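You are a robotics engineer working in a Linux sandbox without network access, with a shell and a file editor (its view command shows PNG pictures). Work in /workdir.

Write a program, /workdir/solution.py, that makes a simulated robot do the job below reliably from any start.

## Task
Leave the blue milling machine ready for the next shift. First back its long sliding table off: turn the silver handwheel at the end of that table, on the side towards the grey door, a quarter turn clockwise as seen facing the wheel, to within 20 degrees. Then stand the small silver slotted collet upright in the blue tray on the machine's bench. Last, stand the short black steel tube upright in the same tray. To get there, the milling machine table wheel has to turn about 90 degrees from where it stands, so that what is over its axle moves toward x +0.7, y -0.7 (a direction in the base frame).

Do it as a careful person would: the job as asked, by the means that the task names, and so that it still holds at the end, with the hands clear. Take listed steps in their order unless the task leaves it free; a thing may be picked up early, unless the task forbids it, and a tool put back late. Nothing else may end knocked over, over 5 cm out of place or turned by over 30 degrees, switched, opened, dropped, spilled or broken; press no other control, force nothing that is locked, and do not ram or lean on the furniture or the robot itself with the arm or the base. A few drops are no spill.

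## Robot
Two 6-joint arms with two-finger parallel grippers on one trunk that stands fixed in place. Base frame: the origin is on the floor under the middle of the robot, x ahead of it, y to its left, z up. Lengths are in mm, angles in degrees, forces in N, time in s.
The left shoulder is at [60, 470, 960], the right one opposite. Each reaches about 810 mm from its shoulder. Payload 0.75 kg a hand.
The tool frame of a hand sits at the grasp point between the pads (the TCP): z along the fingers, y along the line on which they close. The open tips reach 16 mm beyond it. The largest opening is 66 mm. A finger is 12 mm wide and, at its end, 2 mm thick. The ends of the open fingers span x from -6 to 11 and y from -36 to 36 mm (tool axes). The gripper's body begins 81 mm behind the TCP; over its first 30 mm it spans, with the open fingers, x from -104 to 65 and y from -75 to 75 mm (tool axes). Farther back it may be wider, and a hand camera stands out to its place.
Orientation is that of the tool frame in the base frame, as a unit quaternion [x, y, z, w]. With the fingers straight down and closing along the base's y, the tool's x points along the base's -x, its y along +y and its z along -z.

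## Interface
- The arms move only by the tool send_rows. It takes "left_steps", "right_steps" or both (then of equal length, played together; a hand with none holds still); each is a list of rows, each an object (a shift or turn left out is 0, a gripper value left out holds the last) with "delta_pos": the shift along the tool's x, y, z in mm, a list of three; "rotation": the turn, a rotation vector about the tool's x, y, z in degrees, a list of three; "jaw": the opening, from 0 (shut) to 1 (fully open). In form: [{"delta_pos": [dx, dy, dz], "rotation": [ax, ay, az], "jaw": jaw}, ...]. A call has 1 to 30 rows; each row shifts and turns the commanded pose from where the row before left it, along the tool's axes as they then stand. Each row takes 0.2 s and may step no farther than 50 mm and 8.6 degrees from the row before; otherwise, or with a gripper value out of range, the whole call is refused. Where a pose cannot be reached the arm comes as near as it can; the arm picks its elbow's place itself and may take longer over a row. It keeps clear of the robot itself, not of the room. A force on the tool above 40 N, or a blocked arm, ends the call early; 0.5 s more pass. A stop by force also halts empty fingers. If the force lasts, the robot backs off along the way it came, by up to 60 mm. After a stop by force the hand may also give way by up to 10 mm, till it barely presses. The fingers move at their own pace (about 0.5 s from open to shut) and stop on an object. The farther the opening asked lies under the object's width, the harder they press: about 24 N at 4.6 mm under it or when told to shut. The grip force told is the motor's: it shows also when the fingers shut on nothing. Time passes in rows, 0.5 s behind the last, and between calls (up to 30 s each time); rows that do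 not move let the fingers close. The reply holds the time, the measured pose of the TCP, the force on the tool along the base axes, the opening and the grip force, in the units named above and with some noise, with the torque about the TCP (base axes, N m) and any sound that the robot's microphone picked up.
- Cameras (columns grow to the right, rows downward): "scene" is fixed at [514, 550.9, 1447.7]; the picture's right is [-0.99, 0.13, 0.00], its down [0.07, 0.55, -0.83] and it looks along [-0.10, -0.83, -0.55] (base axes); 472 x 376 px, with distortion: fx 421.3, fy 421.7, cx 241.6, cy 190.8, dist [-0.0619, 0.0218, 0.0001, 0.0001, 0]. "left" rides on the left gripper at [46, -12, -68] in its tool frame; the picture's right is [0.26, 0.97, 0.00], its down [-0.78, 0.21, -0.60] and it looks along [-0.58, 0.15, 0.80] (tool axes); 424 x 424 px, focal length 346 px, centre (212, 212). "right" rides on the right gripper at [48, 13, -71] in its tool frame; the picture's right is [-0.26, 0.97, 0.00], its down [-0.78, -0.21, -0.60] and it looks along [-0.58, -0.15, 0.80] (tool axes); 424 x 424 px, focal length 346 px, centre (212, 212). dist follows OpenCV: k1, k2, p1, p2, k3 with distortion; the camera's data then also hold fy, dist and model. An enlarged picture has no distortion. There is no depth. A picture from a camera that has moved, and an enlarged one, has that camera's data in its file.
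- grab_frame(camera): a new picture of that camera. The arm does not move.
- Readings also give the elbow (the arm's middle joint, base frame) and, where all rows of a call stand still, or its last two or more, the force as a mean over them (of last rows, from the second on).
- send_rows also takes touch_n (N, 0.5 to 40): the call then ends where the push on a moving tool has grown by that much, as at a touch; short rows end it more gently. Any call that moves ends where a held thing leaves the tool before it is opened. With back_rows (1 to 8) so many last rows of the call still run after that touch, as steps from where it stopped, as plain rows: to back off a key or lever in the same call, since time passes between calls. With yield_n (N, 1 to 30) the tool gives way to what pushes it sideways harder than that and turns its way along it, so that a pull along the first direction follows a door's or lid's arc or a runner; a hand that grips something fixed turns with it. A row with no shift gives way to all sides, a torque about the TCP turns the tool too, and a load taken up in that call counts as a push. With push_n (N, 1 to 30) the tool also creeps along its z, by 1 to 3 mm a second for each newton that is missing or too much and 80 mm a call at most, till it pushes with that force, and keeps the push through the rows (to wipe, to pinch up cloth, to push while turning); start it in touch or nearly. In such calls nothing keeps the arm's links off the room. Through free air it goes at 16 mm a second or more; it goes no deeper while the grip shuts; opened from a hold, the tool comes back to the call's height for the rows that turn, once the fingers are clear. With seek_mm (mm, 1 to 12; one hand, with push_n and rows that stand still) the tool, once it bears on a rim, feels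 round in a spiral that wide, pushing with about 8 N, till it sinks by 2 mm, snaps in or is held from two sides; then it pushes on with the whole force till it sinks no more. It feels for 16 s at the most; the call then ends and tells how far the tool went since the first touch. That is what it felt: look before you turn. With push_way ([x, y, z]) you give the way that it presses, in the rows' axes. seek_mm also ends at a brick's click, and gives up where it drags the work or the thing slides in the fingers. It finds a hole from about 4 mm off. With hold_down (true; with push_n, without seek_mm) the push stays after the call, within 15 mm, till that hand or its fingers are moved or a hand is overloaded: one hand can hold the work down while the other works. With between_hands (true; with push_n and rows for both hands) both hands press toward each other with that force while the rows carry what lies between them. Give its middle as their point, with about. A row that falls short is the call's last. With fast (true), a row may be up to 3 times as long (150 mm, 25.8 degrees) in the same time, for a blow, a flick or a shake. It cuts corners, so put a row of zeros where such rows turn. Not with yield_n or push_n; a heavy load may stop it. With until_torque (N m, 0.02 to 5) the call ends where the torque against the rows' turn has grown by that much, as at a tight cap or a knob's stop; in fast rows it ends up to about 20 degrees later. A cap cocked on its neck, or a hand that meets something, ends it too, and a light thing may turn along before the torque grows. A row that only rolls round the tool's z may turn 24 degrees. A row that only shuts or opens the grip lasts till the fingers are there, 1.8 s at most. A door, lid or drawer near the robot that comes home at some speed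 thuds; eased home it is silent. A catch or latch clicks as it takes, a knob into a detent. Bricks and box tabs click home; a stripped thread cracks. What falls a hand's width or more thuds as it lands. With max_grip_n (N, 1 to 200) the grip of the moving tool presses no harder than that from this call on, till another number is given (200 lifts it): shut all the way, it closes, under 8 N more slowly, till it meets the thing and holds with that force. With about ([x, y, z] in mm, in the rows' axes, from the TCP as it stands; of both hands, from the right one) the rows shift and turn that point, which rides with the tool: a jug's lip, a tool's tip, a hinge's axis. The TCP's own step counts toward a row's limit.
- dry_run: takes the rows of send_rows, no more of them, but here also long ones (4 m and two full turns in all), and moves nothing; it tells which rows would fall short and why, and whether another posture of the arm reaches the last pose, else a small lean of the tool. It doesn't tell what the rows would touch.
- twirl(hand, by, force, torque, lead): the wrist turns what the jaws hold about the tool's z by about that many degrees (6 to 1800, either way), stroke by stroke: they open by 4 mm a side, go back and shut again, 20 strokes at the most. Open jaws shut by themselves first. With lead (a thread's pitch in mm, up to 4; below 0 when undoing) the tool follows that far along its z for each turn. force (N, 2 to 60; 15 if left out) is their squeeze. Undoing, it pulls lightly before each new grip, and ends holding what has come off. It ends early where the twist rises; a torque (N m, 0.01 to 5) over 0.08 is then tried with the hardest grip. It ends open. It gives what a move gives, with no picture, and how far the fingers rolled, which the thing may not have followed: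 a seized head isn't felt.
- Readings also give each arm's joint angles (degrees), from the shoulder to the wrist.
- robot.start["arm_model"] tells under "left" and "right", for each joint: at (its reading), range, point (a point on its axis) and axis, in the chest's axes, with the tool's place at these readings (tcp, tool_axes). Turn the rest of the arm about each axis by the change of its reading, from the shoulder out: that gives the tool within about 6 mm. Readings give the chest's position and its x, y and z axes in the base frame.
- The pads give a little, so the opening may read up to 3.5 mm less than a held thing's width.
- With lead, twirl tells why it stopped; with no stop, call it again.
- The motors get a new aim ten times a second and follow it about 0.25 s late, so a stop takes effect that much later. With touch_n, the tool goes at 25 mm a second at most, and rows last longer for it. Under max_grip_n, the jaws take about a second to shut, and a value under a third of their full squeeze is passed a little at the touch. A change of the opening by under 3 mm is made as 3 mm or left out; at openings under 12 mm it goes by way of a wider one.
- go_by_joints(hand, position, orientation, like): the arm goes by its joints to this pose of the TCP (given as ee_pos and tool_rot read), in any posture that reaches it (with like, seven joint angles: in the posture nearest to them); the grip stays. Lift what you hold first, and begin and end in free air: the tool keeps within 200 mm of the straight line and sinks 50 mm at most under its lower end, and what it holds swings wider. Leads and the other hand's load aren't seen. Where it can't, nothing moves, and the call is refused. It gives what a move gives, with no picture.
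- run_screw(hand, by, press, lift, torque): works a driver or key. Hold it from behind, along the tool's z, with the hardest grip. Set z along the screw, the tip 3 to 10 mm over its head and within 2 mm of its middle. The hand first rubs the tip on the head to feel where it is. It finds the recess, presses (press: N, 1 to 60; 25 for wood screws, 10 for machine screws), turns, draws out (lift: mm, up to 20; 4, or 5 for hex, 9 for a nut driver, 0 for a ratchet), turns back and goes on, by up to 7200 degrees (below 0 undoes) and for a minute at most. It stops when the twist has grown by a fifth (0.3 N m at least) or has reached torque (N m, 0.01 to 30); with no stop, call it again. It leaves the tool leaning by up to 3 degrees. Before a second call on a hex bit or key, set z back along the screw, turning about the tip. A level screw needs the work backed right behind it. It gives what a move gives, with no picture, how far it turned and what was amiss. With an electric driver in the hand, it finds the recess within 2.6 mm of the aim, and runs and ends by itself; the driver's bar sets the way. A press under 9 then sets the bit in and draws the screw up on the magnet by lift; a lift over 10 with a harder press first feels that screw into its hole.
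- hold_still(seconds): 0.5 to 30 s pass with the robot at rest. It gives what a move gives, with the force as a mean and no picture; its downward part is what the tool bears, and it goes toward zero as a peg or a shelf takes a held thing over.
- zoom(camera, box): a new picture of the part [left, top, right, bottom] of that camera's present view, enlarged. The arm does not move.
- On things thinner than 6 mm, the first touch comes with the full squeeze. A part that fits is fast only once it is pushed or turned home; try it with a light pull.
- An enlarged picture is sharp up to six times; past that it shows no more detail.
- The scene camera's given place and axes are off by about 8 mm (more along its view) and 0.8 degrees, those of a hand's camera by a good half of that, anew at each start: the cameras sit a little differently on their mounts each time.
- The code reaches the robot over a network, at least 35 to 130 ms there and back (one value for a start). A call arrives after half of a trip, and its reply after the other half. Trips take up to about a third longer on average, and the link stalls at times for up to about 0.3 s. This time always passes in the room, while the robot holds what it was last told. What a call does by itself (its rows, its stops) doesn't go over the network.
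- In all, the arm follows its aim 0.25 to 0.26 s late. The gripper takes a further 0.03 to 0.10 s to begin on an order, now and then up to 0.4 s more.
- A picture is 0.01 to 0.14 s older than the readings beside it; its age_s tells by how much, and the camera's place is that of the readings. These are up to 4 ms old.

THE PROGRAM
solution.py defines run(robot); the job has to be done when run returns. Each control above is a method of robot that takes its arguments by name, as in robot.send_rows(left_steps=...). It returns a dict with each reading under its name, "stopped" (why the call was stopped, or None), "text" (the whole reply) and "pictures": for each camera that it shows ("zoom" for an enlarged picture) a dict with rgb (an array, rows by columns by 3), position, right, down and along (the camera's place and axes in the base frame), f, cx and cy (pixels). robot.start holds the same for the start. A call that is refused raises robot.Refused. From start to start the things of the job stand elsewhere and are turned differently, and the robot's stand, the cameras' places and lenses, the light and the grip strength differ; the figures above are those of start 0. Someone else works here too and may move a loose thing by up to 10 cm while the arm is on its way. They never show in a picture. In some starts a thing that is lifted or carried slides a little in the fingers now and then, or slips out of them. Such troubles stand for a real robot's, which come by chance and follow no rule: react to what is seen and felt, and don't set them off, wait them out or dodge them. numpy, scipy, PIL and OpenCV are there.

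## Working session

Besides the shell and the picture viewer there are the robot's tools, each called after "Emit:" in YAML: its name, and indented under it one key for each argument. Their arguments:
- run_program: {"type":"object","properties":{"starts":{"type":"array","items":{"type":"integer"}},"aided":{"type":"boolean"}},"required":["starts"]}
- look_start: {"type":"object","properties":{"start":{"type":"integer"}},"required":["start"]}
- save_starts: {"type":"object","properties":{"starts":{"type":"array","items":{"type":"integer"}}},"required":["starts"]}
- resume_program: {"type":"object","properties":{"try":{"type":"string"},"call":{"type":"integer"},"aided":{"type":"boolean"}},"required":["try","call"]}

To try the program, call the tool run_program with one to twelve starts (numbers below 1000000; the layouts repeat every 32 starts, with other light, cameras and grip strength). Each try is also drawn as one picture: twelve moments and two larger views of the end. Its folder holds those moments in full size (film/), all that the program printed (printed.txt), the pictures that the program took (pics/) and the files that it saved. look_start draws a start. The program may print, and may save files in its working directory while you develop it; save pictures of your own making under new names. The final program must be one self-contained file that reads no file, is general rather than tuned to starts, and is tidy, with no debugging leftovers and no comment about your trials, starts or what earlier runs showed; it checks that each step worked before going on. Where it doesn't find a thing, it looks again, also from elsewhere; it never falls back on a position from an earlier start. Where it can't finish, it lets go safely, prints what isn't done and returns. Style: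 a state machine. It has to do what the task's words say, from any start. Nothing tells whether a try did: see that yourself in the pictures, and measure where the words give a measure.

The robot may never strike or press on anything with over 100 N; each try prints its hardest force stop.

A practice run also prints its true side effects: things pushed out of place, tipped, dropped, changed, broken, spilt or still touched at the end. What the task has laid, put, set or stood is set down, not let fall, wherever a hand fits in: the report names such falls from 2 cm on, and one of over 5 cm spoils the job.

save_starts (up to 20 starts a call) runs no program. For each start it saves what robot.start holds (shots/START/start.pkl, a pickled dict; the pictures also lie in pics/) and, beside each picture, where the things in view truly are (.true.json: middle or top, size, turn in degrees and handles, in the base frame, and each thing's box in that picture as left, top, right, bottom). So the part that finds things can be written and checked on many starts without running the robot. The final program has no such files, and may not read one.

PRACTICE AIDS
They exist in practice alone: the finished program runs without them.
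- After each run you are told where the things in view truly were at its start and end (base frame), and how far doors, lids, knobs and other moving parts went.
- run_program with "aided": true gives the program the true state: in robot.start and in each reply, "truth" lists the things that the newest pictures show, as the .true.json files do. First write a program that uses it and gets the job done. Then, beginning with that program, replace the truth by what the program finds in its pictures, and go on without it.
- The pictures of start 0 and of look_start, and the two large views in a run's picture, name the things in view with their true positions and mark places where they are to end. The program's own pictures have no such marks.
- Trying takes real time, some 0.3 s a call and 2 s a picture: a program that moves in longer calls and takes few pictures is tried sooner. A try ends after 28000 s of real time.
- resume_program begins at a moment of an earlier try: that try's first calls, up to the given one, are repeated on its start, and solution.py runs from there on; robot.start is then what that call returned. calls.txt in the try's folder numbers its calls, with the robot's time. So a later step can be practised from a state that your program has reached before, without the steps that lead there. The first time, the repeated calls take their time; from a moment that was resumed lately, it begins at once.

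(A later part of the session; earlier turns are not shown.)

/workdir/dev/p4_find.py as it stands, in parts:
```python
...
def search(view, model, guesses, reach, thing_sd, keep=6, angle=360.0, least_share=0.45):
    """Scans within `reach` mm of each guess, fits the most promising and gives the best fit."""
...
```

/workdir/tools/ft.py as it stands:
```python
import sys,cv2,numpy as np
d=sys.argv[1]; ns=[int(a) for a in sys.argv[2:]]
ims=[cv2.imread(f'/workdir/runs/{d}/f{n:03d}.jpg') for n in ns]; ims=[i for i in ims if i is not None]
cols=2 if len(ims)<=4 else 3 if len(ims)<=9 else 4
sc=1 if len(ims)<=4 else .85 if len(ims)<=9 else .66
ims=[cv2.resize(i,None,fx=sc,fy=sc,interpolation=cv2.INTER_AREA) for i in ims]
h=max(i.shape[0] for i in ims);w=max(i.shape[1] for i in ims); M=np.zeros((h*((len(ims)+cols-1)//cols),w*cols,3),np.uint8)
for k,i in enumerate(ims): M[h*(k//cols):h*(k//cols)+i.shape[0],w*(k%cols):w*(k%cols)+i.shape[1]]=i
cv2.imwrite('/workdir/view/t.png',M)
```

```bash
cd /workdir/dev; cat p6_room.py p7_plan.py log.py
```

```text
# ---------------------------------------------------------------- what is where, and the ways through it

STAND = np.array([(-200, -610, 0), (180, 610, 835)], float)
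BENCH = np.array([(-518, -46, 0), (200, 950, BENCH_Z)], float)
MILL_BOXES = np.array([(s.corners.min(0), s.corners.max(0)) for s in MILL_SOLIDS] + [
    ((-25, 0, 1025), (25, 50, 1075)),           # the wheel's shaft
    ((-105, 130, 1079), (40, 230, 1160)),       # the tool clamped on the table
    ((-172, 185, 1110), (-90, 215, 1125)),      # its rod
    ((-125, 260, 945), (130, 560, 1170)),       # the saddle and the vice
    ((-275, 280, 1300), (100, 520, 1700)),      # the head
], float)
MARGIN = 25.0                           # room wanted on the way
GRAZE = 3.0                             # by how much the balls may overstate the hand


def to_boxes(points, boxes):
    beyond = np.maximum(boxes[:, 0] - points[..., None, :], points[..., None, :] - boxes[:, 1])
    return (np.linalg.norm(np.maximum(beyond, 0), axis=-1) + np.minimum(beyond.max(-1), 0)).min(-1)


def to_line(points, corners):
    steps, offsets = np.diff(corners, axis=0), points[..., None, :] - corners[:-1]
    share = np.clip((offsets * steps).sum(-1) / (steps ** 2).sum(-1), 0, 1)
    return np.linalg.norm(offsets - share[..., None] * steps, axis=-1).min(-1)


def to_cylinder(points, radius, low, high):
    across = np.hypot(points[..., 0], points[..., 1]) - radius
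    along = np.maximum(low - points[..., 2], points[..., 2] - high)
    return np.hypot(np.maximum(across, 0), np.maximum(along, 0)) + np.minimum(np.maximum(across, along), 0)


def to_tray_walls(points):
    beyond = np.abs(points[..., :2]) - (TRAY_HALF - 11)
    across = np.linalg.norm(np.maximum(beyond, 0), axis=-1) + np.minimum(beyond.max(-1), 0) - 11
    across = np.abs(across + TRAY_WALL / 2) - TRAY_WALL / 2
    above = points[..., 2] - TRAY_HEIGHT
    return np.where(above > 0, np.hypot(np.maximum(across, 0), above), across)


Load = namedtuple("Load", "thing grip")     # grip: the thing's frame in the tool's frame
Stage = namedtuple("Stage", "joints opening load", defaults=[None])


class Room:
    """The present belief about the mill, the crank, the tray and the loose things."""

    def __init__(self, arms):
        self.arms = arms
        self.mill = self.crank = self.tray = None
        self.things = {}
        self.scene_error = np.eye(4)        # takes the scene camera from its given place to its true one

    def shift(self, change):
        self.mill, self.scene_error = change @ self.mill, change @ self.scene_error
        self.tray = None if self.tray is None else change @ self.tray
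        self.things = {thing: change @ frame for thing, frame in self.things.items()}

    def in_tray(self, point):
        return self.tray is not None and (np.abs(place(inverse(self.tray), point)[:2]) < TRAY_HALF).all()

    def stands_in_tray(self, thing):
        frame = self.things[thing]
        return self.in_tray(frame[:3, 3]) and max(frame[2, 2] * np.cos(np.radians(thing.ends))) > 0.95

    def put(self, what, frame, eye):
        """Notes where the tray or a thing was seen from the eye, and rests it on what lies under it."""
        at, level = frame[:3, 3], turn(UP * heading(frame[:3, 0]))
        if what == "tray":
            self.tray = pose((*at[:2], BENCH_Z), level)
            return
        axes = frame[:3, :3] if abs(frame[2, 2]) < 0.9 else level @ turn([180 * (frame[2, 2] < 0), 0, 0])
        height = BENCH_Z + TRAY_FLOOR * self.in_tray(at) - (what.body.corners @ axes[2]).min()
        self.things[what] = pose(at + (eye - at) * (height - at[2]) / (eye - at)[2], axes)

    def screens(self, leave_out=()):
        """What may stand between a camera and what it looks at."""
        screens = [(self.mill, MILL_SOLIDS + (CABLE_BALLS,))]
        if self.tray is not None and "tray" not in leave_out:
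            screens.append((self.tray, TRAY_WALLS))
        return screens + [(frame, [thing.body]) for thing, frame in self.things.items() if thing not in leave_out]

    def hidden(self, point, eyes, leave_out=()):
        """Whether the point is hidden from each of the eyes."""
        return np.any([solid.hides(place(inverse(where), eyes), place(inverse(where), point))
                       for where, solids in self.screens(leave_out) for solid in solids], axis=0)

    def distance(self, points, leave_out=()):
        """From the points to everything except the bench top and the robot."""
        on_mill = place(inverse(self.mill), points)
        result = np.minimum(to_boxes(on_mill, MILL_BOXES), to_line(on_mill, CABLE) - CABLE_RADIUS)
        if "crank" not in leave_out:
            if self.crank is None:
                frame, radius = HUB, CRANK_ARM + CRANK_RADIUS
            else:
                frame, radius = wheel_frame(self.crank) @ pose((CRANK_ARM, 0, 0)), CRANK_RADIUS
            result = np.minimum(result, to_cylinder(place(inverse(frame), on_mill), radius, 0, CRANK_END))
        if self.tray is not None:
            result = np.minimum(result, to_tray_walls(place(inverse(self.tray), points)))
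        for thing, frame in self.things.items():
            if thing not in leave_out:
                local = place(inverse(frame), points)
                result = np.minimum(result, to_cylinder(local, thing.radius, -thing.height / 2, thing.height / 2))
        return result

    def clearance(self, arm, joints, opening, load=None, leave_out=(), travelling=False):
        """The room left round the arm and its load in each posture. Fingertips may come close to the bench.

        On its way the arm also keeps off the other arm, and above whatever may stand on the bench.
        """
        tools, centres, radii = arm.balls(joints, opening)
        if load:
            leave_out = tuple(leave_out) + (load.thing,)
        on_mill = place(inverse(self.mill), centres)
        gaps = np.minimum(self.distance(centres, leave_out), to_boxes(centres, STAND[None]))
        gaps = np.minimum(gaps, to_boxes(on_mill, BENCH[None]) + 8 * (radii < 4))
        if travelling:
            gaps = np.minimum(gaps, to_boxes(on_mill, BENCH[None] + UP * (TUBE.height - 10)))
            for other in (other.body() for other in self.arms if other is not arm):
                big = other.radii > 12
                apart = np.linalg.norm(centres[:, :, None] - other.centres[big], axis=-1) - other.radii[big]
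                gaps = np.minimum(gaps, apart.min(-1) - 15)
        gaps = (gaps - radii).min(1)
        if load:
            reach = load.thing.height / 2 - load.thing.radius * 0.6
            core = carried(tools, place(load.grip, np.linspace(-reach, reach, 4)[:, None] * UP))
            gaps = np.minimum(gaps, self.distance(core, leave_out).min(1) - load.thing.radius)
        return gaps

    def cheapest(self, arm, stages, bias=0.0, limit=np.inf, **options):
        """The cost and index of the least awkward choice; each stage holds a posture for each choice."""
        cost = bias + np.max([arm.strain(stage.joints) for stage in stages], axis=0)
        cost[np.ptp([stage.joints[:, 3] for stage in stages], axis=0) > 70] = np.inf
        order, best = np.argsort(cost), (np.inf, 0)
        for batch in np.array_split(order, len(order) // 150 + 1):
            for stage in stages:
                batch = batch[cost[batch] < min(limit, best[0])]
                if len(batch):
                    room = self.clearance(arm, stage.joints[batch], stage.opening, stage.load, **options)
                    cost[batch] += np.where(room > -GRAZE, 5 * np.exp(-np.maximum(room, -GRAZE) / 6), np.inf)
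            best = min([best, *zip(cost[batch], batch)])
        return best

    def route(self, arm, goal, load=None):
        """Postures along the shortest way to the goal that keeps clear, or None."""
        start = arm.tool
        outward = unit(((start + goal)[:3, 3] / 2 - arm.shoulder) * [1, 1, 0])
        stops = [pose(arm.shoulder + outward * reach + UP * 130, aim(heading(outward), 20)) for reach in (300, 420)]
        for tool, back, lift, pull in itertools.product((start, goal), (0, 60), (0, 50, 130), (0, 100, 220)):
            if back or lift or pull:
                inward = unit((arm.shoulder - tool[:3, 3]) * [1, 1, 0])
                stops.append(nudged(backed(tool, back), UP * lift + inward * pull))
        stops = arm.joints([start, goal] + stops)
        places = arm.forward(stops)[0][:, :3, 3]
        room = self.clearance(arm, stops, arm.opening, load, travelling=True)
        lengths = np.linalg.norm(places[:, None] - places, axis=-1) + 0.5 * np.abs(stops[:, None] - stops).max(-1)

        @functools.cache
        def spare(i, j):
            path = arm.swing(stops[i], stops[j], 15, 6)
            from_ends = np.linalg.norm(arm.forward(path)[0][:, None, :3, 3] - places[:2], axis=-1)
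            wanted = np.minimum((room[:2] - 2 + 0.2 * from_ends).min(1), MARGIN)
            return (self.clearance(arm, path, arm.opening, load, travelling=True) - wanted).min()

        usable = 2 + np.flatnonzero((np.isfinite(arm.strain(stops)) & (room > 5))[2:])
        ways = [(0, 1)] + [(0, k, 1) for k in usable] + [(0, i, j, 1) for i, j in itertools.permutations(usable, 2)]
        ways.sort(key=lambda way: sum(lengths[leg] + 15 for leg in zip(way, way[1:])))
        for allowed, way in itertools.product((0, -8), ways):
            legs = list(zip(way, way[1:]))
            if all(spare(*leg) >= allowed for leg in sorted(legs, key=lambda leg: min(leg) > 1)):
                return np.vstack([[*arm.swing(stops[i], stops[j]), stops[j]] for i, j in legs])
        return None


# ---------------------------------------------------------------- choosing grips, places and viewpoints

CRANK_HOLD = 63.0                       # where along the crank it is gripped
CRANK_CREEP = 0.12                      # mm that it rolls toward the fingertips for each degree that it turns
LEANS = sorted([*range(10, 71, 5), -30, -40, -50, -60, 80, 90, 110, 135], key=lambda lean: abs(lean - 22))
TRAY_SPOTS = np.array(list(itertools.product(np.linspace(-54, 54, 13), np.linspace(-27, 27, 7), [TRAY_FLOOR])))

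Choice = namedtuple("Choice", "cost tool")
Plan = namedtuple("Plan", "cost arm grip pick place")


def approach_opening(thing):
    return 2 * thing.radius + 22


def release_opening(thing):
    return 2 * thing.radius + 14


def all_round(frames, tool):
    """The tool, given in a thing's frame, carried round the z axis of each of the frames."""
    spins = poses(np.zeros((48, 3)), turn(np.outer(np.arange(48) * 7.5, UP)))
    return (np.reshape(frames, (-1, 1, 4, 4)) @ spins @ tool).reshape(-1, 4, 4)


def aligned(tool, grip, frame):
    """The pose nearest to the tool's in which the gripped thing's middle and axis are those of the frame."""
    axis = (tool @ grip)[:3, 2]
    wanted = frame[:3, 2] * np.sign(axis @ frame[:3, 2])
    axes = turn(unit(np.cross(axis, wanted)) * angle_between(axis, wanted)) @ tool[:3, :3]
    return pose(frame[:3, 3] - axes @ grip[:3, 3], axes)


def grips(thing):
    """Ways to hold the thing, each with how much it is disliked."""
    for shallow, lean in itertools.product((0, 1), LEANS):
        height = (thing.hold + 3 * shallow) * (1 if abs(lean) < 80 else 0.5 if abs(lean) <= 90 else -0.3)
        tool = backed(tool_at(UP * height, aim(0, lean)), 4 * shallow)
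        yield inverse(tool), min(((abs(lean) - 22) / 30) ** 2, 4) + 2.5 * shallow


def choose_pick(room, arm, thing, grip, limit=np.inf):
    frames = [room.things[thing] @ pose(axes=turn([end, 0, 0])) for end in thing.ends]
    tools = all_round(frames, inverse(grip))
    stages = [Stage(arm.joints(stage), approach_opening(thing))
              for stage in (tools, backed(tools, 20), backed(tools, 40), backed(tools, 70))]
    stages += [Stage(arm.joints(raised(tools, height)), 2 * thing.radius) for height in (20, 45)]
    blind = room.hidden(room.things[thing][:3, 3], carried(backed(tools, 30), [arm.mount[:3, 3]])[:, 0], [thing])
    cost, k = room.cheapest(arm, stages, 2.0 * blind, limit, leave_out=[thing])
    return Choice(cost, tools[k])


def choose_place(room, arm, load, targets, dislikes, limit=np.inf):
    """The best tool pose in which the load rests in one of the target frames."""
    thing, tools = load.thing, all_round(targets, inverse(load.grip))
    bias = np.repeat(dislikes, len(tools) // len(targets))
    open_ = bias + arm.strain(arm.joints(tools)) < limit
    if not open_.any():
        return Choice(np.inf, None)
    tools = tools[open_]
    stages = [Stage(arm.joints(tools), release_opening(thing), load)]
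    stages += [Stage(arm.joints(backed(tools, back)), release_opening(thing)) for back in (20, 40, 70)]
    stages += [Stage(arm.joints(raised(tools, height)), 2 * thing.radius, load) for height in (25, 55)]
    cost, k = room.cheapest(arm, stages, bias[open_], limit, leave_out=[thing])
    return Choice(cost, tools[k])


def tray_targets(room, thing):
    """Frames of the thing standing in the tray, and how much each is disliked: the middle is left for the other."""
    frames = [standing(thing, foot) for foot in place(room.tray, TRAY_SPOTS)]
    return np.array(frames), ((np.abs(TRAY_SPOTS[:, 0]) - 32) / 28) ** 2


def bench_targets(room, thing):
    """Frames on the bench from which the thing can be taken anew: standing, or else lying with its top to an arm."""
    frames, dislikes = [], []
    for spot in bench_spots(35):
        foot = place(room.mill, spot)
        if (spot[:2] > BENCH[0, :2] + 55).all() and not room.in_tray(foot):
            arm = min(room.arms, key=lambda arm: np.linalg.norm(foot - arm.shoulder))
            cramped = 4 * np.exp(-room.distance(foot + UP * 30, [thing]) / 60)
            frames += [standing(thing, foot), lying(thing, foot, arm.azimuth(foot) + 180)]
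            dislikes += [cramped, cramped + 8]
    return np.array(frames), np.array(dislikes)


def plan_move(room, thing, targets, dislikes):
    """The best way to pick the thing up and rest it in one of the target frames, or None."""
    best = Plan(np.inf, None, None, None, None)
    for (grip, dislike), arm in itertools.product(grips(thing), room.arms):
        pick = choose_pick(room, arm, thing, grip, best.cost - dislike)
        cost = dislike + pick.cost
        if cost < best.cost:
            put = choose_place(room, arm, Load(thing, grip), targets, dislikes, best.cost - cost)
            if cost + put.cost < best.cost:
                best = Plan(cost + put.cost, arm, grip, pick.tool, put.tool)
    return best if best.arm else None


def choose_vantage(room, arm, point, distance, side, load=None, leave_out=()):
    """A tool pose from which the hand's camera sees the point, as nearly as may be from the given side."""
    sidelong, pitch, farther, row = np.array(list(itertools.product(
        range(-60, 61, 10), range(-30, 81, 10), (1.0, 1.3, 1.7), (-0.3,) if load else (-0.2, 0.2)))).T
    axes = link_axes(arm.azimuth(point) + sidelong, pitch - 90)
    rays = (axes @ unit(arm.mount[:3, 2] + row[:, None] * arm.mount[:3, 1])[..., None])[..., 0]
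    eyes = point - rays * distance * farther[:, None]
    tools = poses(eyes - axes @ arm.mount[:3, 3], axes)
    bias = 8 * (1 + rays @ unit(side)) + 4 * (farther - 1) + 3 * row + 8 * room.hidden(point, eyes, leave_out)
    cost, k = room.cheapest(arm, [Stage(arm.joints(tools), FULL_OPENING, load)], bias, travelling=True)
    return Choice(cost, tools[k])


def crank_point(room, angle):
    return place(room.mill @ wheel_frame(angle), (CRANK_ARM, 0, CRANK_HOLD))


def crank_paths(room, arm, joints, angles):
    """For postures that hold the crank at the first angle, those that hold it at each of the angles.

    Elbow and forearm keep still: a nearly straight elbow that folds makes the arm feel a force that is not there.
    """
    moving, axle = [0, 1, 4, 5], room.mill[:3, 1]

    def held(postures, creep):
        tools = arm.forward(postures)[0] @ arm.error
        return np.c_[carried(tools, [PAD + UP * creep])[:, 0], 100 * tools[:, :3, 1] @ axle]

    start, paths = held(joints, 0), [joints]
    for angle in angles[1:]:
        joints, creep = joints.copy(), CRANK_CREEP * abs(angle - angles[0])
        wanted = start + np.r_[crank_point(room, angle) - crank_point(room, angles[0]), 0]
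        for _ in range(4):
            now = held(joints, creep)
            slopes = np.stack([held(joints + 0.1 * np.eye(6)[k], creep) - now for k in moving], axis=2) / 0.1
            joints[:, moving] += np.clip(np.linalg.pinv(slopes) @ (wanted - now)[..., None], -12, 12)[..., 0]
        joints[np.linalg.norm(held(joints, creep) - wanted, axis=1) > 1, 2] = 0
        paths.append(joints)
    return np.array(paths)


def plan_stroke(room, arms, end):
    """The arm and the tool pose at the crank that best take it on to the angle."""
    point, axle, options = crank_point(room, room.crank), room.mill[:3, 1], []
    for arm in arms:
        tools = []
        for sidelong, pitch, flip in itertools.product(range(-45, 46, 5), range(30, 116, 5), (1, -1)):
            along = aim(arm.azimuth(point) + sidelong, pitch)[:, 2]
            across = unit(np.cross(axle, along)) * flip
            tools.append(tool_at(point, np.c_[np.cross(across, along), across, along]))
        tools = np.array(tools)
        tools = tools[np.isfinite(arm.strain(arm.joints(tools)))]
        if len(tools):
            paths = crank_paths(room, arm, arm.joints(tools), np.linspace(room.crank, end, 4))
            ends = arm.forward(paths[-1])[0] @ arm.error
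            stages = [*paths, arm.joints(backed(tools, 60)), arm.joints(backed(ends, 60))]
            bias = 2 * (tools[:, :3, 2] @ axle) ** 2 + 3 * (tools[:, :3, 0] @ axle > 0) + (paths[0, :, 3] / 80) ** 2
            cost, k = room.cheapest(arm, [Stage(joints, FULL_OPENING) for joints in stages], bias,
                                    leave_out=["crank"], travelling=True)
            options.append((cost, arm, tools[k]))
    cost, arm, hold = min(options, key=lambda option: option[0], default=(np.inf, None, None))
    if not np.isfinite(cost):
        raise Setback("no arm can hold the crank through its turn")
    return arm, hold


import time, pickle
np.set_printoptions(suppress=True,precision=1,linewidth=220)
_LOG=open('log.txt','w'); _N=[0]; _TRUTH={}; _T0=time.process_time()
def _p(*a): print(*a,file=_LOG,flush=True)
_send=Arm.send
def _s2(self,rows,**k):
    r=_send(self,rows,**k); now=[t.get('now') for t in r.get('truth',[]) if 'table wheel' in t['name']]
    for t in r.get('truth',[]): _TRUTH[t['name']]=t
    notes=[l[:110] for l in r['text'].split('\n') if not l.startswith(('time','left_','right_','chest','right joints','left joints','stops so far'))]
    _p('      t',r['time'],self.side[0],len(rows),'at',self.tool[:3,3],'q',self.posture.round(),'lead',self.solve(self.command)[0]-self.posture,'F',np.round(r[self.side+'_ft_force']),self.opening,r[self.side+'_grasp_force'],now or '',notes or '')
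    if r['stopped']: print('  stop:',r['time'],r['stopped'][:70],self.posture.round())
    return r
Arm.send=_s2
def _draw(view,model,fit,name,prior=None):
    im=cv2.resize(((view.rgb/255.)**.75*255).astype(np.uint8),None,fx=1.5,fy=1.5,interpolation=cv2.INTER_CUBIC)
    col=[(255,60,60),(255,255,0),(0,255,255),(0,255,0)]
    if fit.pose is not None:
        _,px,n,k,_=view.project(model,fit.pose,fit.camera)
        for p,kk in zip(px,k): cv2.circle(im,tuple(np.round(((p+.5)*1.5-.5)*8).astype(int).tolist()),7,col[kk],-1,cv2.LINE_AA,3)
    _N[0]+=1; cv2.putText(im,'%d %s %.2f/%.2f'%(_N[0],name,fit.score,fit.share),(3,15),0,.55,(255,255,0),1,cv2.LINE_AA)
    cv2.imwrite('f%03d.jpg'%_N[0],im[...,::-1],[1,85])
_track,_search=track,search
def track(view,model,frames,reach,*a,**k):
    f=_track(view,model,frames,reach,*a,**k); _draw(view,model,f,model.__name__)
    _CASES.append(('track',_N[0],view.pic,view.camera,view.pivot,model.__name__,frames[0],reach,f))
    if f.pose is None: _p('    #%d track'%_N[0],model.__name__,'none'); return f
    d=f.camera@inverse(view.camera)
    _p('    #%d track'%_N[0],model.__name__,'%.2f/%.2f'%(f.score,f.share),'at',f.pose[:3,3],'moved',(f.pose-frames[0])[:3,3],turn_of(f.pose[:3,:3]@frames[0][:3,:3].T),'hand',place(d,view.pivot)-view.pivot,turn_of(d[:3,:3])); return f
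def search(view,model,*a,**k):
    f=_search(view,model,*a,**k); _draw(view,model,f,model.__name__)
    _CASES.append(('search',_N[0],view.pic,view.camera,view.pivot,model.__name__,None,None,f))
    _p('    #%d search'%_N[0],model.__name__,'%.2f/%.2f'%(f.score,f.share),'' if f.pose is None else (f.pose[:3,3],f.pose[:3,2].round(2))); return f
_CASES=[]
_vi=View.__init__
def _vi2(self,picture,*a,**k): _vi(self,picture,*a,**k); self.pic=picture
View.__init__=_vi2
_fw=find_wheel
def find_wheel(view,mill,angles,reach):
    global track
    t=track; track=_track
    f=_fw(view,mill,angles,reach); track=t; _draw(view,wheel_edges,f,'wheel')
    _CASES.append(('wheel',_N[0],view.pic,view.camera,view.pivot,'wheel',mill,reach,f))
    if f.pose is None: _p('    #%d wheel none'%_N[0]); return f
    d=f.camera@inverse(view.camera)
    _p('    #%d wheel %.2f/%.2f angle %.1f'%(_N[0],f.score,f.share,crank_angle(mill,f.pose)),'moved',(f.pose-mill@HUB)[:3,3],'hand',place(d,view.pivot)-view.pivot,turn_of(d[:3,:3])); return f
_fm=find_mill
def find_mill(view,*a):
    f=_fm(view,*a); _draw(view,mill_edges,f,'mill'); _p('    #%d mill %.2f/%.2f'%(_N[0],f.score,f.share)); return f
_cm=Arm.calibrate_mount
def _cm2(self,p):
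    _cm(self,p); _p('    mount',self.side,len(self.finger_pictures),(inverse(self.given_mount)@self.mount)[:3,3])
Arm.calibrate_mount=_cm2
def _wrap(name):
    f=getattr(Job,name)
    def g(self):
        a=self.arm; _p(name.upper(),'cpu %.0f'%(time.process_time()-_T0),'err',a.error[:3,3],turn_of(a.error[:3,:3]))
        try: r=f(self)
        except Setback as e: _p('  SETBACK',e); raise
        if name=='find_mill': _p('  mill',self.room.mill[:3,3],heading(self.room.mill[:3,0]))
        if name=='plan': _p('  plan %.1f'%self.move.cost,self.arm.side,'lean %.0f'%angle_between(-self.move.pick[:3,2],UP),self.arm.joints(self.move.pick),self.arm.joints(self.move.place))
        return r
    setattr(Job,name,g)
for _s in State:
    if _s is not State.DONE: _wrap(_s.name.lower())
def run(robot):
    j=Job(robot)
    try: j.run()
    finally:
        r=j.room
        print('end: setbacks',sum(j.setbacks.values()),'cpu %.0f'%(time.process_time()-_T0),{t.name:f[:3,3].round() for t,f in r.things.items()})
        pickle.dump([c[:-1]+(tuple(c[-1]),) for c in _CASES if KEEP],open('cases.pkl','wb'))
KEEP=True
```

```bash
cd /workdir/runs/015_start30; grep -v '^      t' log.txt | tail -n 120 | cut -c1-220
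```

```text
    mount right 3 [ 0.2 -0.6  0. ]
    #2 wheel 0.57/0.98 angle -124.1 moved [-2.2  4.8  0. ] hand [ 0.3 -0.6  1.8] [ 3.9 -0.2 -0.6]
GRIP_CRANK cpu 9 err [-1.4 -0.6 -1.1] [-0.9 -2.7  2.7]
    mount right 4 [ 0.  -0.5 -0. ]
    #3 wheel 0.56/0.91 angle -126.0 moved [-5.8 12.5  0. ] hand [ 1.2 -2.6 -2.8] [ 0.7  0.4 -5.5]
    mount right 5 [ 0.  -0.6 -0. ]
    #4 wheel 0.59/0.82 angle -126.0 moved [ 0.1 -0.1  0. ] hand [-0.2  0.3 -1.7] [-0.1  0.4  0.4]
TURN_CRANK cpu 11 err [0.9 3.6 0.6] [-1.5  2.   4.7]
READ_WHEEL cpu 11 err [0.9 3.6 0.6] [-1.5  2.   4.7]
    mount right 6 [ 0.  -0.6 -0. ]
    #5 wheel 0.63/1.00 angle -171.3 moved [ 1.6 -7.5  0. ] hand [-0.2  0.9  6.3] [ 1.9 -3.   0.2]
GRIP_CRANK cpu 13 err [-4.9  4.  -2. ] [-1.2 -1.5  4.1]
    #6 wheel 0.66/1.00 angle -171.4 moved [-4.2  8.4  0. ] hand [ 0.9 -1.7 -0.6] [-0.4  0.2 -2.9]
    #7 wheel 0.65/0.94 angle -171.0 moved [ 0.1 -0.1  0. ] hand [-0.4  0.4 -1.3] [0.  0.1 0.3]
TURN_CRANK cpu 14 err [-3.5  5.7 -1.2] [-1.5  1.1  4.6]
READ_WHEEL cpu 14 err [-3.5  5.7 -1.2] [-1.5  1.1  4.6]
    #8 wheel 0.63/1.00 angle 139.6 moved [ 1.8 -6.1  0. ] hand [-0.2  0.8  3.5] [ 1.2 -1.8  0.4]
SURVEY cpu 16 err [-6.8  6.1 -2.6] [-1.7 -1.1  4.1]
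    #9 search tray_edges 0.55/1.00 (array([650.4, -47.1, 849.9]), array([-0.,  0.,  1.]))
    #10 search collet_edges 0.35/1.00 (array([322.8,  21.9, 866.9]), array([ 0., -0.,  1.]))
    #11 search tube_edges 0.57/0.98 (array([321.8,  29.2, 879.8]), array([-0., -0.,  1.]))
    #12 search collet_edges 0.40/0.46 (array([327.7,  24. , 867. ]), array([-0., -0.,  1.]))
    #13 search collet_edges 0.38/0.75 (array([446. ,   4.3, 862.1]), array([ 1.,  0., -0.]))
    #14 track collet_edges 0.41/0.65 at [446.    4.4 862. ] moved [ 0.1  0.  -0. ] [44.7  1.3  0.3] hand [ 0.  0. -0.] [0. 0. 0.]
    #15 search collet_edges 0.70/1.00 (array([ 333.5, -145.5,  867.5]), array([0., 0., 1.]))
PLAN cpu 22 err [-6.8  6.1 -2.6] [-1.7 -1.1  4.1]
  plan 10.6 right lean 50 [[ 71.5  52.8  93.1 -52.   70.9 121.6]] [[ 29.2  22.   33.6  40.5  43.1 -63.1]]
APPROACH cpu 25 err [-6.8  6.1 -2.6] [-1.7 -1.1  4.1]
    #16 track collet_edges 0.72/1.00 at [ 343.  -144.4  867. ] moved [9.6 0.9 0. ] [ 0.   0.  -2.1] hand [-5.1 -0.5 -7.1] [ 0.2  5.8 -0.2]
GRASP cpu 26 err [-0.7  5.4  3.7] [-1.   4.7  4.1]
    #17 track collet_edges 0.80/1.00 at [ 345.  -139.7  867. ] moved [2.  4.7 0. ] [0.  0.  1.9] hand [-1.6 -3.7 -2.6] [-3.6  2.9 -1.2]
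    #18 track collet_edges 0.74/1.00 at [ 345.2 -139.6  867. ] moved [0.2 0.1 0. ] [0.  0.  0.6] hand [-0.8 -0.4 -0.4] [-0.1 -0.5 -0.2]
    #19 track collet_edges 0.67/1.00 at [ 345.3 -139.7  867. ] moved [ 0.1 -0.1  0. ] [0.  0.  0.3] hand [-0.2  0.4  0.5] [ 0.5 -0.3 -0. ]
CARRY cpu 27 err [1.6 1.  5.2] [2.4 4.6 2. ]
    #20 track collet_edges 0.68/0.75 at [ 345.8 -140.8  911.6] moved [ 0.3 -0.2  0.7] [ 3.5  3.5 -0. ] hand [-0.  0. -0.] [0. 0. 0.]
SET_DOWN cpu 28 err [1.6 1.  5.2] [2.4 4.6 2. ]
    #21 track tray_edges 0.54/0.71 at [662.7 -39.8 850.1] moved [0.4 1.8 0.1] [ 0.   0.  -1.4] hand [ 0.  0. -0.] [0. 0. 0.]
    #22 track collet_edges 0.72/0.75 at [655.9 -31.1 925.1] moved [-0.2 -0.4  0.1] [ 0.6 -0.8 -0.7] hand [-0. -0. -0.] [0. 0. 0.]
    #23 track tray_edges 0.14/0.15 at [660.7 -45.7 850. ] moved [-1.6 -4.2  0. ] [0. 0. 0.] hand [1.3 3.3 7.8] [ 2.6 -2.6  0.3]
    #24 track collet_edges 0.42/0.83 at [662.6 -19.  928.5] moved [ 6.7 12.1  3.5] [-0.8 -0.6 62.4] hand [ 0.  0. -0.] [0. 0. 0.]
    #25 track collet_edges 0.68/0.75 at [656.  -30.1 898.8] moved [ 0.1  0.3 -0.2] [-0.9  0.9  0.6] hand [-0. -0. -0.] [0. 0. 0.]
    #26 track tray_edges 0.43/0.12 at [662.  -42.1 850. ] moved [-0.3 -0.5  0. ] [0. 0. 0.] hand [ 0.8  1.7 10. ] [ 3.2 -1.4 -0.4]
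    #27 track collet_edges 0.36/0.80 at [652.7 -30.8 890.4] moved [-2.4  0.7 10.3] [ 3.5 -2.8 13.4] hand [-0. -0. -0.] [0. 0. 0.]
    #28 track collet_edges 0.42/0.62 at [660.7 -17.6 892. ] moved [ 5.5 13.9 11.9] [-86.8  16.1  45.5] hand [-0. -0. -0.] [0. 0. 0.]
  SETBACK the collet has slid in the fingers
RECOVER cpu 30 err [-7.9  1.1  1.6] [2.5 1.2 2.6]
SURVEY cpu 30 err [-7.9  1.1  1.6] [2.5 1.2 2.6]
    #29 search tray_edges 0.51/0.68 (array([662.5, -40. , 850. ]), array([-0.,  0.,  1.]))
    #30 search tray_edges 0.65/0.68 (array([662. , -40.7, 850. ]), array([-0., -0.,  1.]))
CARRY cpu 34 err [-7.9  1.1  1.6] [2.5 1.2 2.6]
    #31 track collet_edges 0.40/0.82 at [664.  -17.4 918.7] moved [ 1.8  0.5 -7.4] [ 6.7  6.5 21.6] hand [-0. -0. -0.] [0. 0. 0.]
    #32 track collet_edges 0.68/0.74 at [656.9 -32.  914.4] moved [ -5.3 -14.1 -11.7] [-46.2  31.7   9.2] hand [-0. -0. -0.] [0. 0. 0.]
SET_DOWN cpu 35 err [-7.9  1.1  1.6] [2.5 1.2 2.6]
    #33 track tray_edges 0.50/0.78 at [662.5 -39.8 850.1] moved [0.5 1.  0.1] [0.  0.  0.6] hand [ 0. -0.  0.] [0. 0. 0.]
    #34 track collet_edges 0.67/0.78 at [636.  -35.  925.1] moved [-0.3 -0.5  0.3] [-3.5  1.2  0.6] hand [-0. -0. -0.] [0. 0. 0.]
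    #35 track tray_edges 0.48/0.21 at [661.7 -45.5 850. ] moved [-0.4 -4.7  0. ] [0. 0. 0.] hand [0.3 3.7 4.2] [2.3 1.  0.2]
    #36 track collet_edges 0.72/0.75 at [636.6 -38.3 899.2] moved [ 0.1  0.3 -0.2] [ 2.1 -0.3 -0.1] hand [-0. -0. -0.] [0. 0. 0.]
    #37 track tray_edges 0.55/0.32 at [661.  -44.8 850. ] moved [-0.7  0.7  0. ] [0. 0. 0.] hand [ 2.1 -2.2 -1.9] [ 2.2 -0.1 -0.2]
    #38 track collet_edges 0.39/0.74 at [635.3 -40.3 886.4] moved [-0.3 -1.7  5.9] [ 1.1 -0.4 -3.5] hand [-0. -0. -0.] [0. 0. 0.]
    #39 track collet_edges 0.43/0.61 at [634.3 -31.4 894.6] moved [-1.3  7.2 14. ] [-86.1   7.2  46.2] hand [-0. -0. -0.] [0. 0. 0.]
  SETBACK the collet has slid in the fingers
RECOVER cpu 38 err [-11.   -0.6   2. ] [ 1.  -2.6  4.8]
SURVEY cpu 38 err [-11.   -0.6   2. ] [ 1.  -2.6  4.8]
    #40 search tray_edges 0.56/0.68 (array([661.4, -44.4, 850. ]), array([-0.,  0.,  1.]))
CARRY cpu 40 err [-11.   -0.6   2. ] [ 1.  -2.6  4.8]
    #41 track collet_edges 0.51/0.73 at [637.7 -41.5 918. ] moved [ 1.3 -8.8 -8.4] [ 9.6 -1.3  5.1] hand [-0. -0. -0.] [0. 0. 0.]
    #42 track collet_edges 0.76/0.75 at [637.8 -40.1 912.4] moved [  1.4  -7.4 -13.9] [-53.8  22.1   8.7] hand [-0. -0. -0.] [0. 0. 0.]
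SET_DOWN cpu 41 err [-11.   -0.6   2. ] [ 1.  -2.6  4.8]
    #43 track tray_edges 0.56/0.73 at [661.5 -43.5 850.1] moved [0.1 0.9 0.1] [ 0.   0.  -0.7] hand [0. 0. 0.] [0. 0. 0.]
    #44 track collet_edges 0.70/0.75 at [654.5 -32.2 929.9] moved [-0.4 -0.5  0.3] [-1.3  0.9  0. ] hand [-0. -0. -0.] [0. 0. 0.]
    #45 track tray_edges 0.45/0.25 at [663.  -45.5 850. ] moved [ 1.6 -1.1  0. ] [0. 0. 0.] hand [-1.2  0.9 -1.6] [-1.5  0.5  1.5]
    #46 track collet_edges 0.67/0.74 at [657.6 -34.1 898. ] moved [ 0.4  0.4 -0.3] [-0.7  0.6 -0.3] hand [-0. -0. -0.] [0. 0. 0.]
    #47 track tray_edges 0.71/0.22 at [663.1 -45.  850. ] moved [0.1 0.6 0. ] [0. 0. 0.] hand [-0.3 -1.8 -0.3] [ 0.8  0.4 -0.4]
    #48 track collet_edges 0.36/0.68 at [655.6 -34.1 891.3] moved [-0.5 -0.8 11.2] [ 2.  -0.6 -0.3] hand [-0. -0. -0.] [0. 0. 0.]
    #49 track collet_edges 0.41/0.59 at [643.7 -36.6 895.6] moved [-12.4  -3.3  15.5] [-125.4   78.3   -1.2] hand [-0. -0. -0.] [0. 0. 0.]
  SETBACK the collet has slid in the fingers
RECOVER cpu 43 err [-8.7  0.4  1.9] [-0.2 -1.5  4.4]
SURVEY cpu 43 err [-8.7  0.4  1.9] [-0.2 -1.5  4.4]
    #50 search tray_edges 0.54/0.68 (array([663.2, -44.4, 850. ]), array([-0., -0.,  1.]))
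CARRY cpu 46 err [-8.7  0.4  1.9] [-0.2 -1.5  4.4]
    #51 track collet_edges 0.37/0.64 at [649.7 -32.1 924.3] moved [ 4.4  4.7 -3.8] [15.5 29.1 10.9] hand [-0. -0. -0.] [0. 0. 0.]
    #52 track collet_edges 0.54/0.52 at [641.4 -22.  918.6] moved [-3.9 14.8 -9.6] [-38.8  80.4  32.5] hand [-0. -0. -0.] [0. 0. 0.]
  SETBACK the collet cannot be set down from this grip
RECOVER cpu 47 err [-8.7  0.4  1.9] [-0.2 -1.5  4.4]
SURVEY cpu 47 err [-8.7  0.4  1.9] [-0.2 -1.5  4.4]
    #53 search tray_edges 0.57/0.64 (array([663.1, -44.4, 850. ]), array([-0.,  0.,  1.]))
CARRY cpu 50 err [-8.7  0.4  1.9] [-0.2 -1.5  4.4]
    #54 track collet_edges 0.43/0.66 at [642.4 -22.8 915.3] moved [ 0.6 -0.6 -6.3] [27.9 35.8  2.5] hand [-0. -0. -0.] [0. 0. 0.]
    #55 track collet_edges 0.51/0.62 at [635.2 -32.4 917.6] moved [ -6.7 -10.2  -3.9] [-35.6  73.2  30.2] hand [-0. -0. -0.] [0. 0. 0.]
  SETBACK the collet cannot be set down from this grip
RECOVER cpu 51 err [-8.7  0.4  1.9] [-0.2 -1.5  4.4]
SURVEY cpu 51 err [-8.7  0.4  1.9] [-0.2 -1.5  4.4]
    #56 search tray_edges 0.53/0.68 (array([663.1, -44.4, 850. ]), array([-0.,  0.,  1.]))
CARRY cpu 53 err [-8.7  0.4  1.9] [-0.2 -1.5  4.4]
    #57 track collet_edges 0.55/0.61 at [636.7 -30.5 918.5] moved [ 1.3  1.6 -1. ] [14.2 19.4 -2.3] hand [-0. -0. -0.] [0. 0. 0.]
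  SETBACK the collet cannot be set down from this grip
RECOVER cpu 53 err [-8.7  0.4  1.9] [-0.2 -1.5  4.4]
SURVEY cpu 53 err [-8.7  0.4  1.9] [-0.2 -1.5  4.4]
    #58 search tray_edges 0.55/0.67 (array([663.2, -44.3, 850. ]), array([-0., -0.,  1.]))
CARRY cpu 56 err [-8.7  0.4  1.9] [-0.2 -1.5  4.4]
    #59 track collet_edges 0.54/0.65 at [636.6 -30.7 918.9] moved [-0.2 -0.3 -0.8] [-0.3  0.6  0. ] hand [-0. -0. -0.] [0. 0. 0.]
  SETBACK the collet cannot be set down from this grip
RECOVER cpu 56 err [-8.7  0.4  1.9] [-0.2 -1.5  4.4]
SURVEY cpu 56 err [-8.7  0.4  1.9] [-0.2 -1.5  4.4]
    #60 search tray_edges 0.56/0.68 (array([663.1, -44.3, 850. ]), array([-0., -0.,  1.]))
CARRY cpu 59 err [-8.7  0.4  1.9] [-0.2 -1.5  4.4]
    #61 track collet_edges 0.50/0.55 at [635.6 -32.5 925. ] moved [-1.3 -1.5  4.4] [26.3 29.3 -2.8] hand [-0. -0. -0.] [0. 0. 0.]
    #62 track collet_edges 0.47/0.57 at [637.9 -29.8 923.9] moved [1.  1.3 3.3] [-27.9  68.5  25.9] hand [-0. -0. -0.] [0. 0. 0.]
  SETBACK the collet cannot be set down from this grip
RECOVER cpu 60 err [-8.7  0.4  1.9] [-0.2 -1.5  4.4]
SURVEY cpu 60 err [-8.7  0.4  1.9] [-0.2 -1.5  4.4]
    #63 search tray_edges 0.56/0.68 (array([663.2, -44.1, 850. ]), array([-0., -0.,  1.]))
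CARRY cpu 62 err [-8.7  0.4  1.9] [-0.2 -1.5  4.4]
    #64 track collet_edges 0.42/0.59 at [635.7 -31.8 926.3] moved [ 0.2  0.3 -0.3] [ 2.3 -0.5 -0.1] hand [-0. -0. -0.] [0. 0. 0.]
    #65 track collet_edges 0.44/0.59 at [630.2 -39.6 928.3] moved [-5.3 -7.5  1.7] [-60.   38.8  -0.7] hand [-0. -0. -0.] [0. 0. 0.]
  SETBACK the collet cannot be set down from this grip
PUT_ASIDE cpu 63 err [-8.7  0.4  1.9] [-0.2 -1.5  4.4]
PUT_DOWN cpu 63 err [-8.7  0.4  1.9] [-0.2 -1.5  4.4]
WITHDRAW cpu 63 err [-8.7  0.4  1.9] [-0.2 -1.5  4.4]
REPORT cpu 64 err [-8.7  0.4  1.9] [-0.2 -1.5  4.4]
```

```bash
cd /workdir; python tools/ft.py 015_start30 25 27 28 36 38 48 52 55 62; grep -n "SETBACK" -B8 runs/015_start22/log.txt | grep -v '      t' | cut -c1-200
```

```text
87-CARRY cpu 25 err [ 2.3  0.5 -2.6] [ 0.4  0.8 -0.4]
88-    #21 track collet_edges 0.72/0.70 at [478.6 108.4 911.1] moved [ 0.5  1.  -0.4] [-5.9  5.  -0.5] hand [0. 0. 0.] [0. 0. 0.]
90-SET_DOWN cpu 26 err [ 2.3  0.5 -2.6] [ 0.4  0.8 -0.4]
91-    #22 track tray_edges 0.61/0.72 at [ 690.9 -199.8  849.9] moved [-0.1 -0.2 -0.1] [0.  0.  0.9] hand [-0. -0. -0.] [0. 0. 0.]
92-    #23 track collet_edges 0.68/0.82 at [ 715.4 -221.3  925.7] moved [ -0.5  -1.  -12.1] [-2.5 -0.5  0.9] hand [ 0. -0.  0.] [0. 0. 0.]
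93:  SETBACK the collet has slid in the fingers
--
95-SURVEY cpu 26 err [ 2.3  0.5 -2.6] [ 0.4  0.8 -0.4]
96-    #24 search tray_edges 0.68/0.68 (array([ 690.5, -199.8,  850. ]), array([ 0., -0.,  1.]))
97-CARRY cpu 29 err [ 2.3  0.5 -2.6] [ 0.4  0.8 -0.4]
98-    #25 track collet_edges 0.71/0.82 at [ 716.1 -221.   925.8] moved [ 0.3  0.1 -0.2] [-0.8 -1.4  0.7] hand [ 0. -0.  0.] [0. 0. 0.]
100-SET_DOWN cpu 29 err [ 2.3  0.5 -2.6] [ 0.4  0.8 -0.4]
101-    #26 track tray_edges 0.59/0.86 at [ 691.1 -199.7  850. ] moved [ 0.6  0.1 -0. ] [0.  0.  0.2] hand [-0. -0. -0.] [0. 0. 0.]
102-    #27 track collet_edges 0.73/0.90 at [ 698.9 -168.5  916.6] moved [-0.4 -0.4 -1. ] [  1.7 -12.2  -1.4] hand [ 0. -0.  0.] [0. 0. 0.]
103:  SETBACK the collet has slid in the fingers
```

View /workdir/view/t.png

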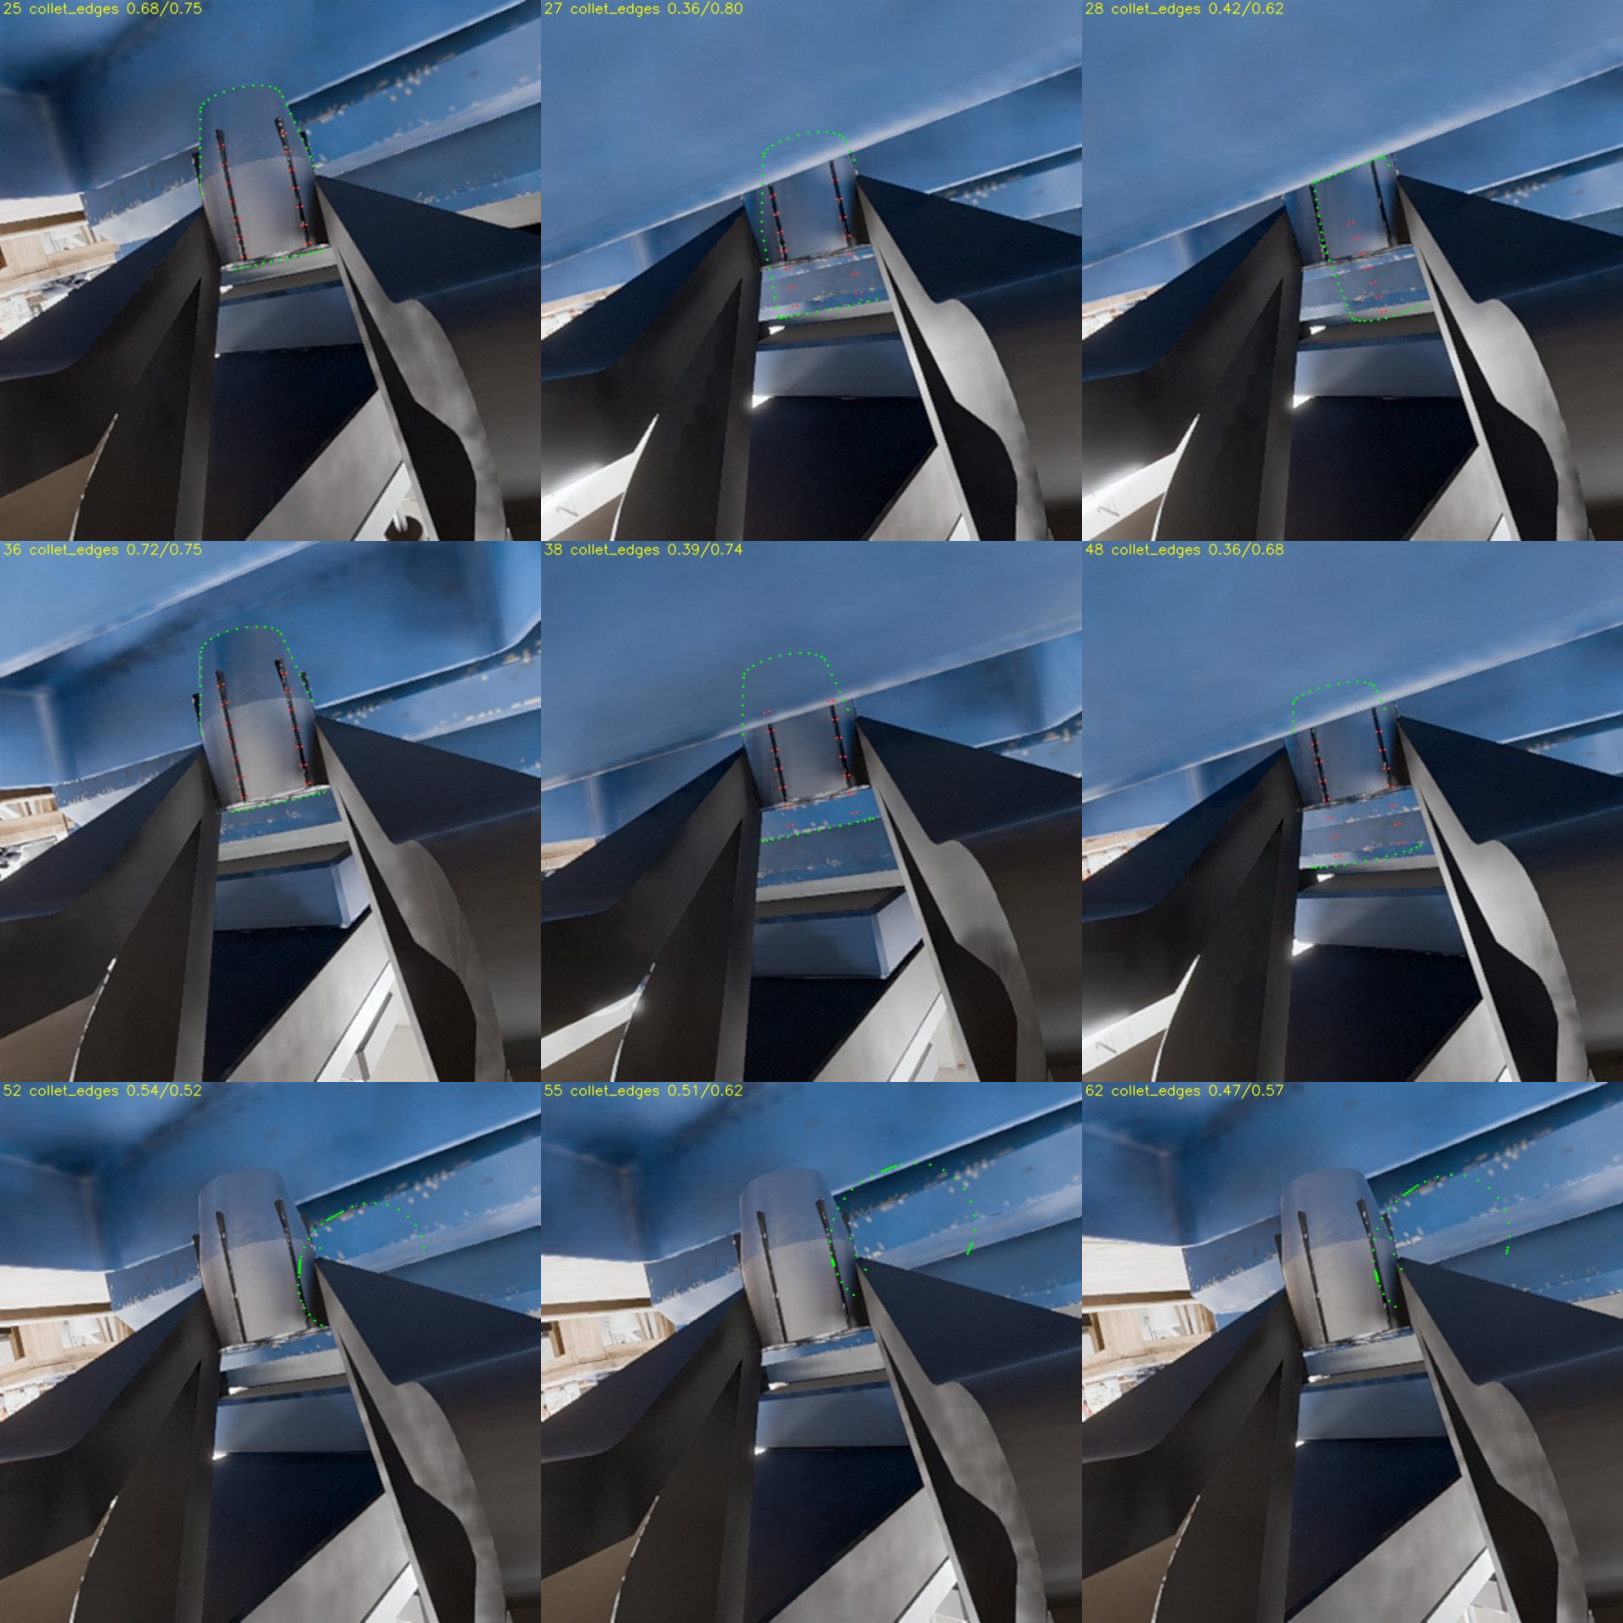

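```bash
cd /workdir/runs; python - <<'E'
import glob,re,collections
import numpy as np
d=collections.defaultdict(list)
for f in sorted(glob.glob('01[2-5]_*/log.txt')):
    st=None
    for l in open(f):
        m=re.match(r'([A-Z_]+) cpu',l)
        if m: st=m.group(1)
        m=re.search(r'track (collet|tube)_edges ([\d.]+)/([\d.]+)',l)
        if m and st in('CARRY','SET_DOWN','RELEASE') and '015_start30' not in f: d[m.group(1),st].append((float(m.group(2)),float(m.group(3)),f))
for k,v in d.items():
    a=np.array([x[:2] for x in v]); print(k,len(a),'score',np.percentile(a[:,0],[0,5,25,50,100]).round(2),'share',np.percentile(a[:,1],[0,5,25,50,100]).round(2))
E
```

```text
('collet', 'SET_DOWN') 35 score [0.68 0.71 0.76 0.8  0.86] share [0.72 0.72 0.78 0.79 0.91]
('collet', 'CARRY') 11 score [0.71 0.72 0.74 0.79 0.88] share [0.57 0.64 0.78 0.79 0.9 ]
('collet', 'RELEASE') 6 score [0.69 0.69 0.71 0.78 0.84] share [0.78 0.78 0.79 0.8  0.89]
('tube', 'CARRY') 14 score [0.55 0.56 0.62 0.66 0.79] share [0.54 0.54 0.56 0.57 0.89]
('tube', 'SET_DOWN') 30 score [0.56 0.57 0.62 0.66 0.79] share [0.52 0.52 0.56 0.65 0.88]
('tube', 'RELEASE') 6 score [0.5  0.5  0.55 0.74 0.8 ] share [0.67 0.68 0.7  0.73 1.  ]
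```

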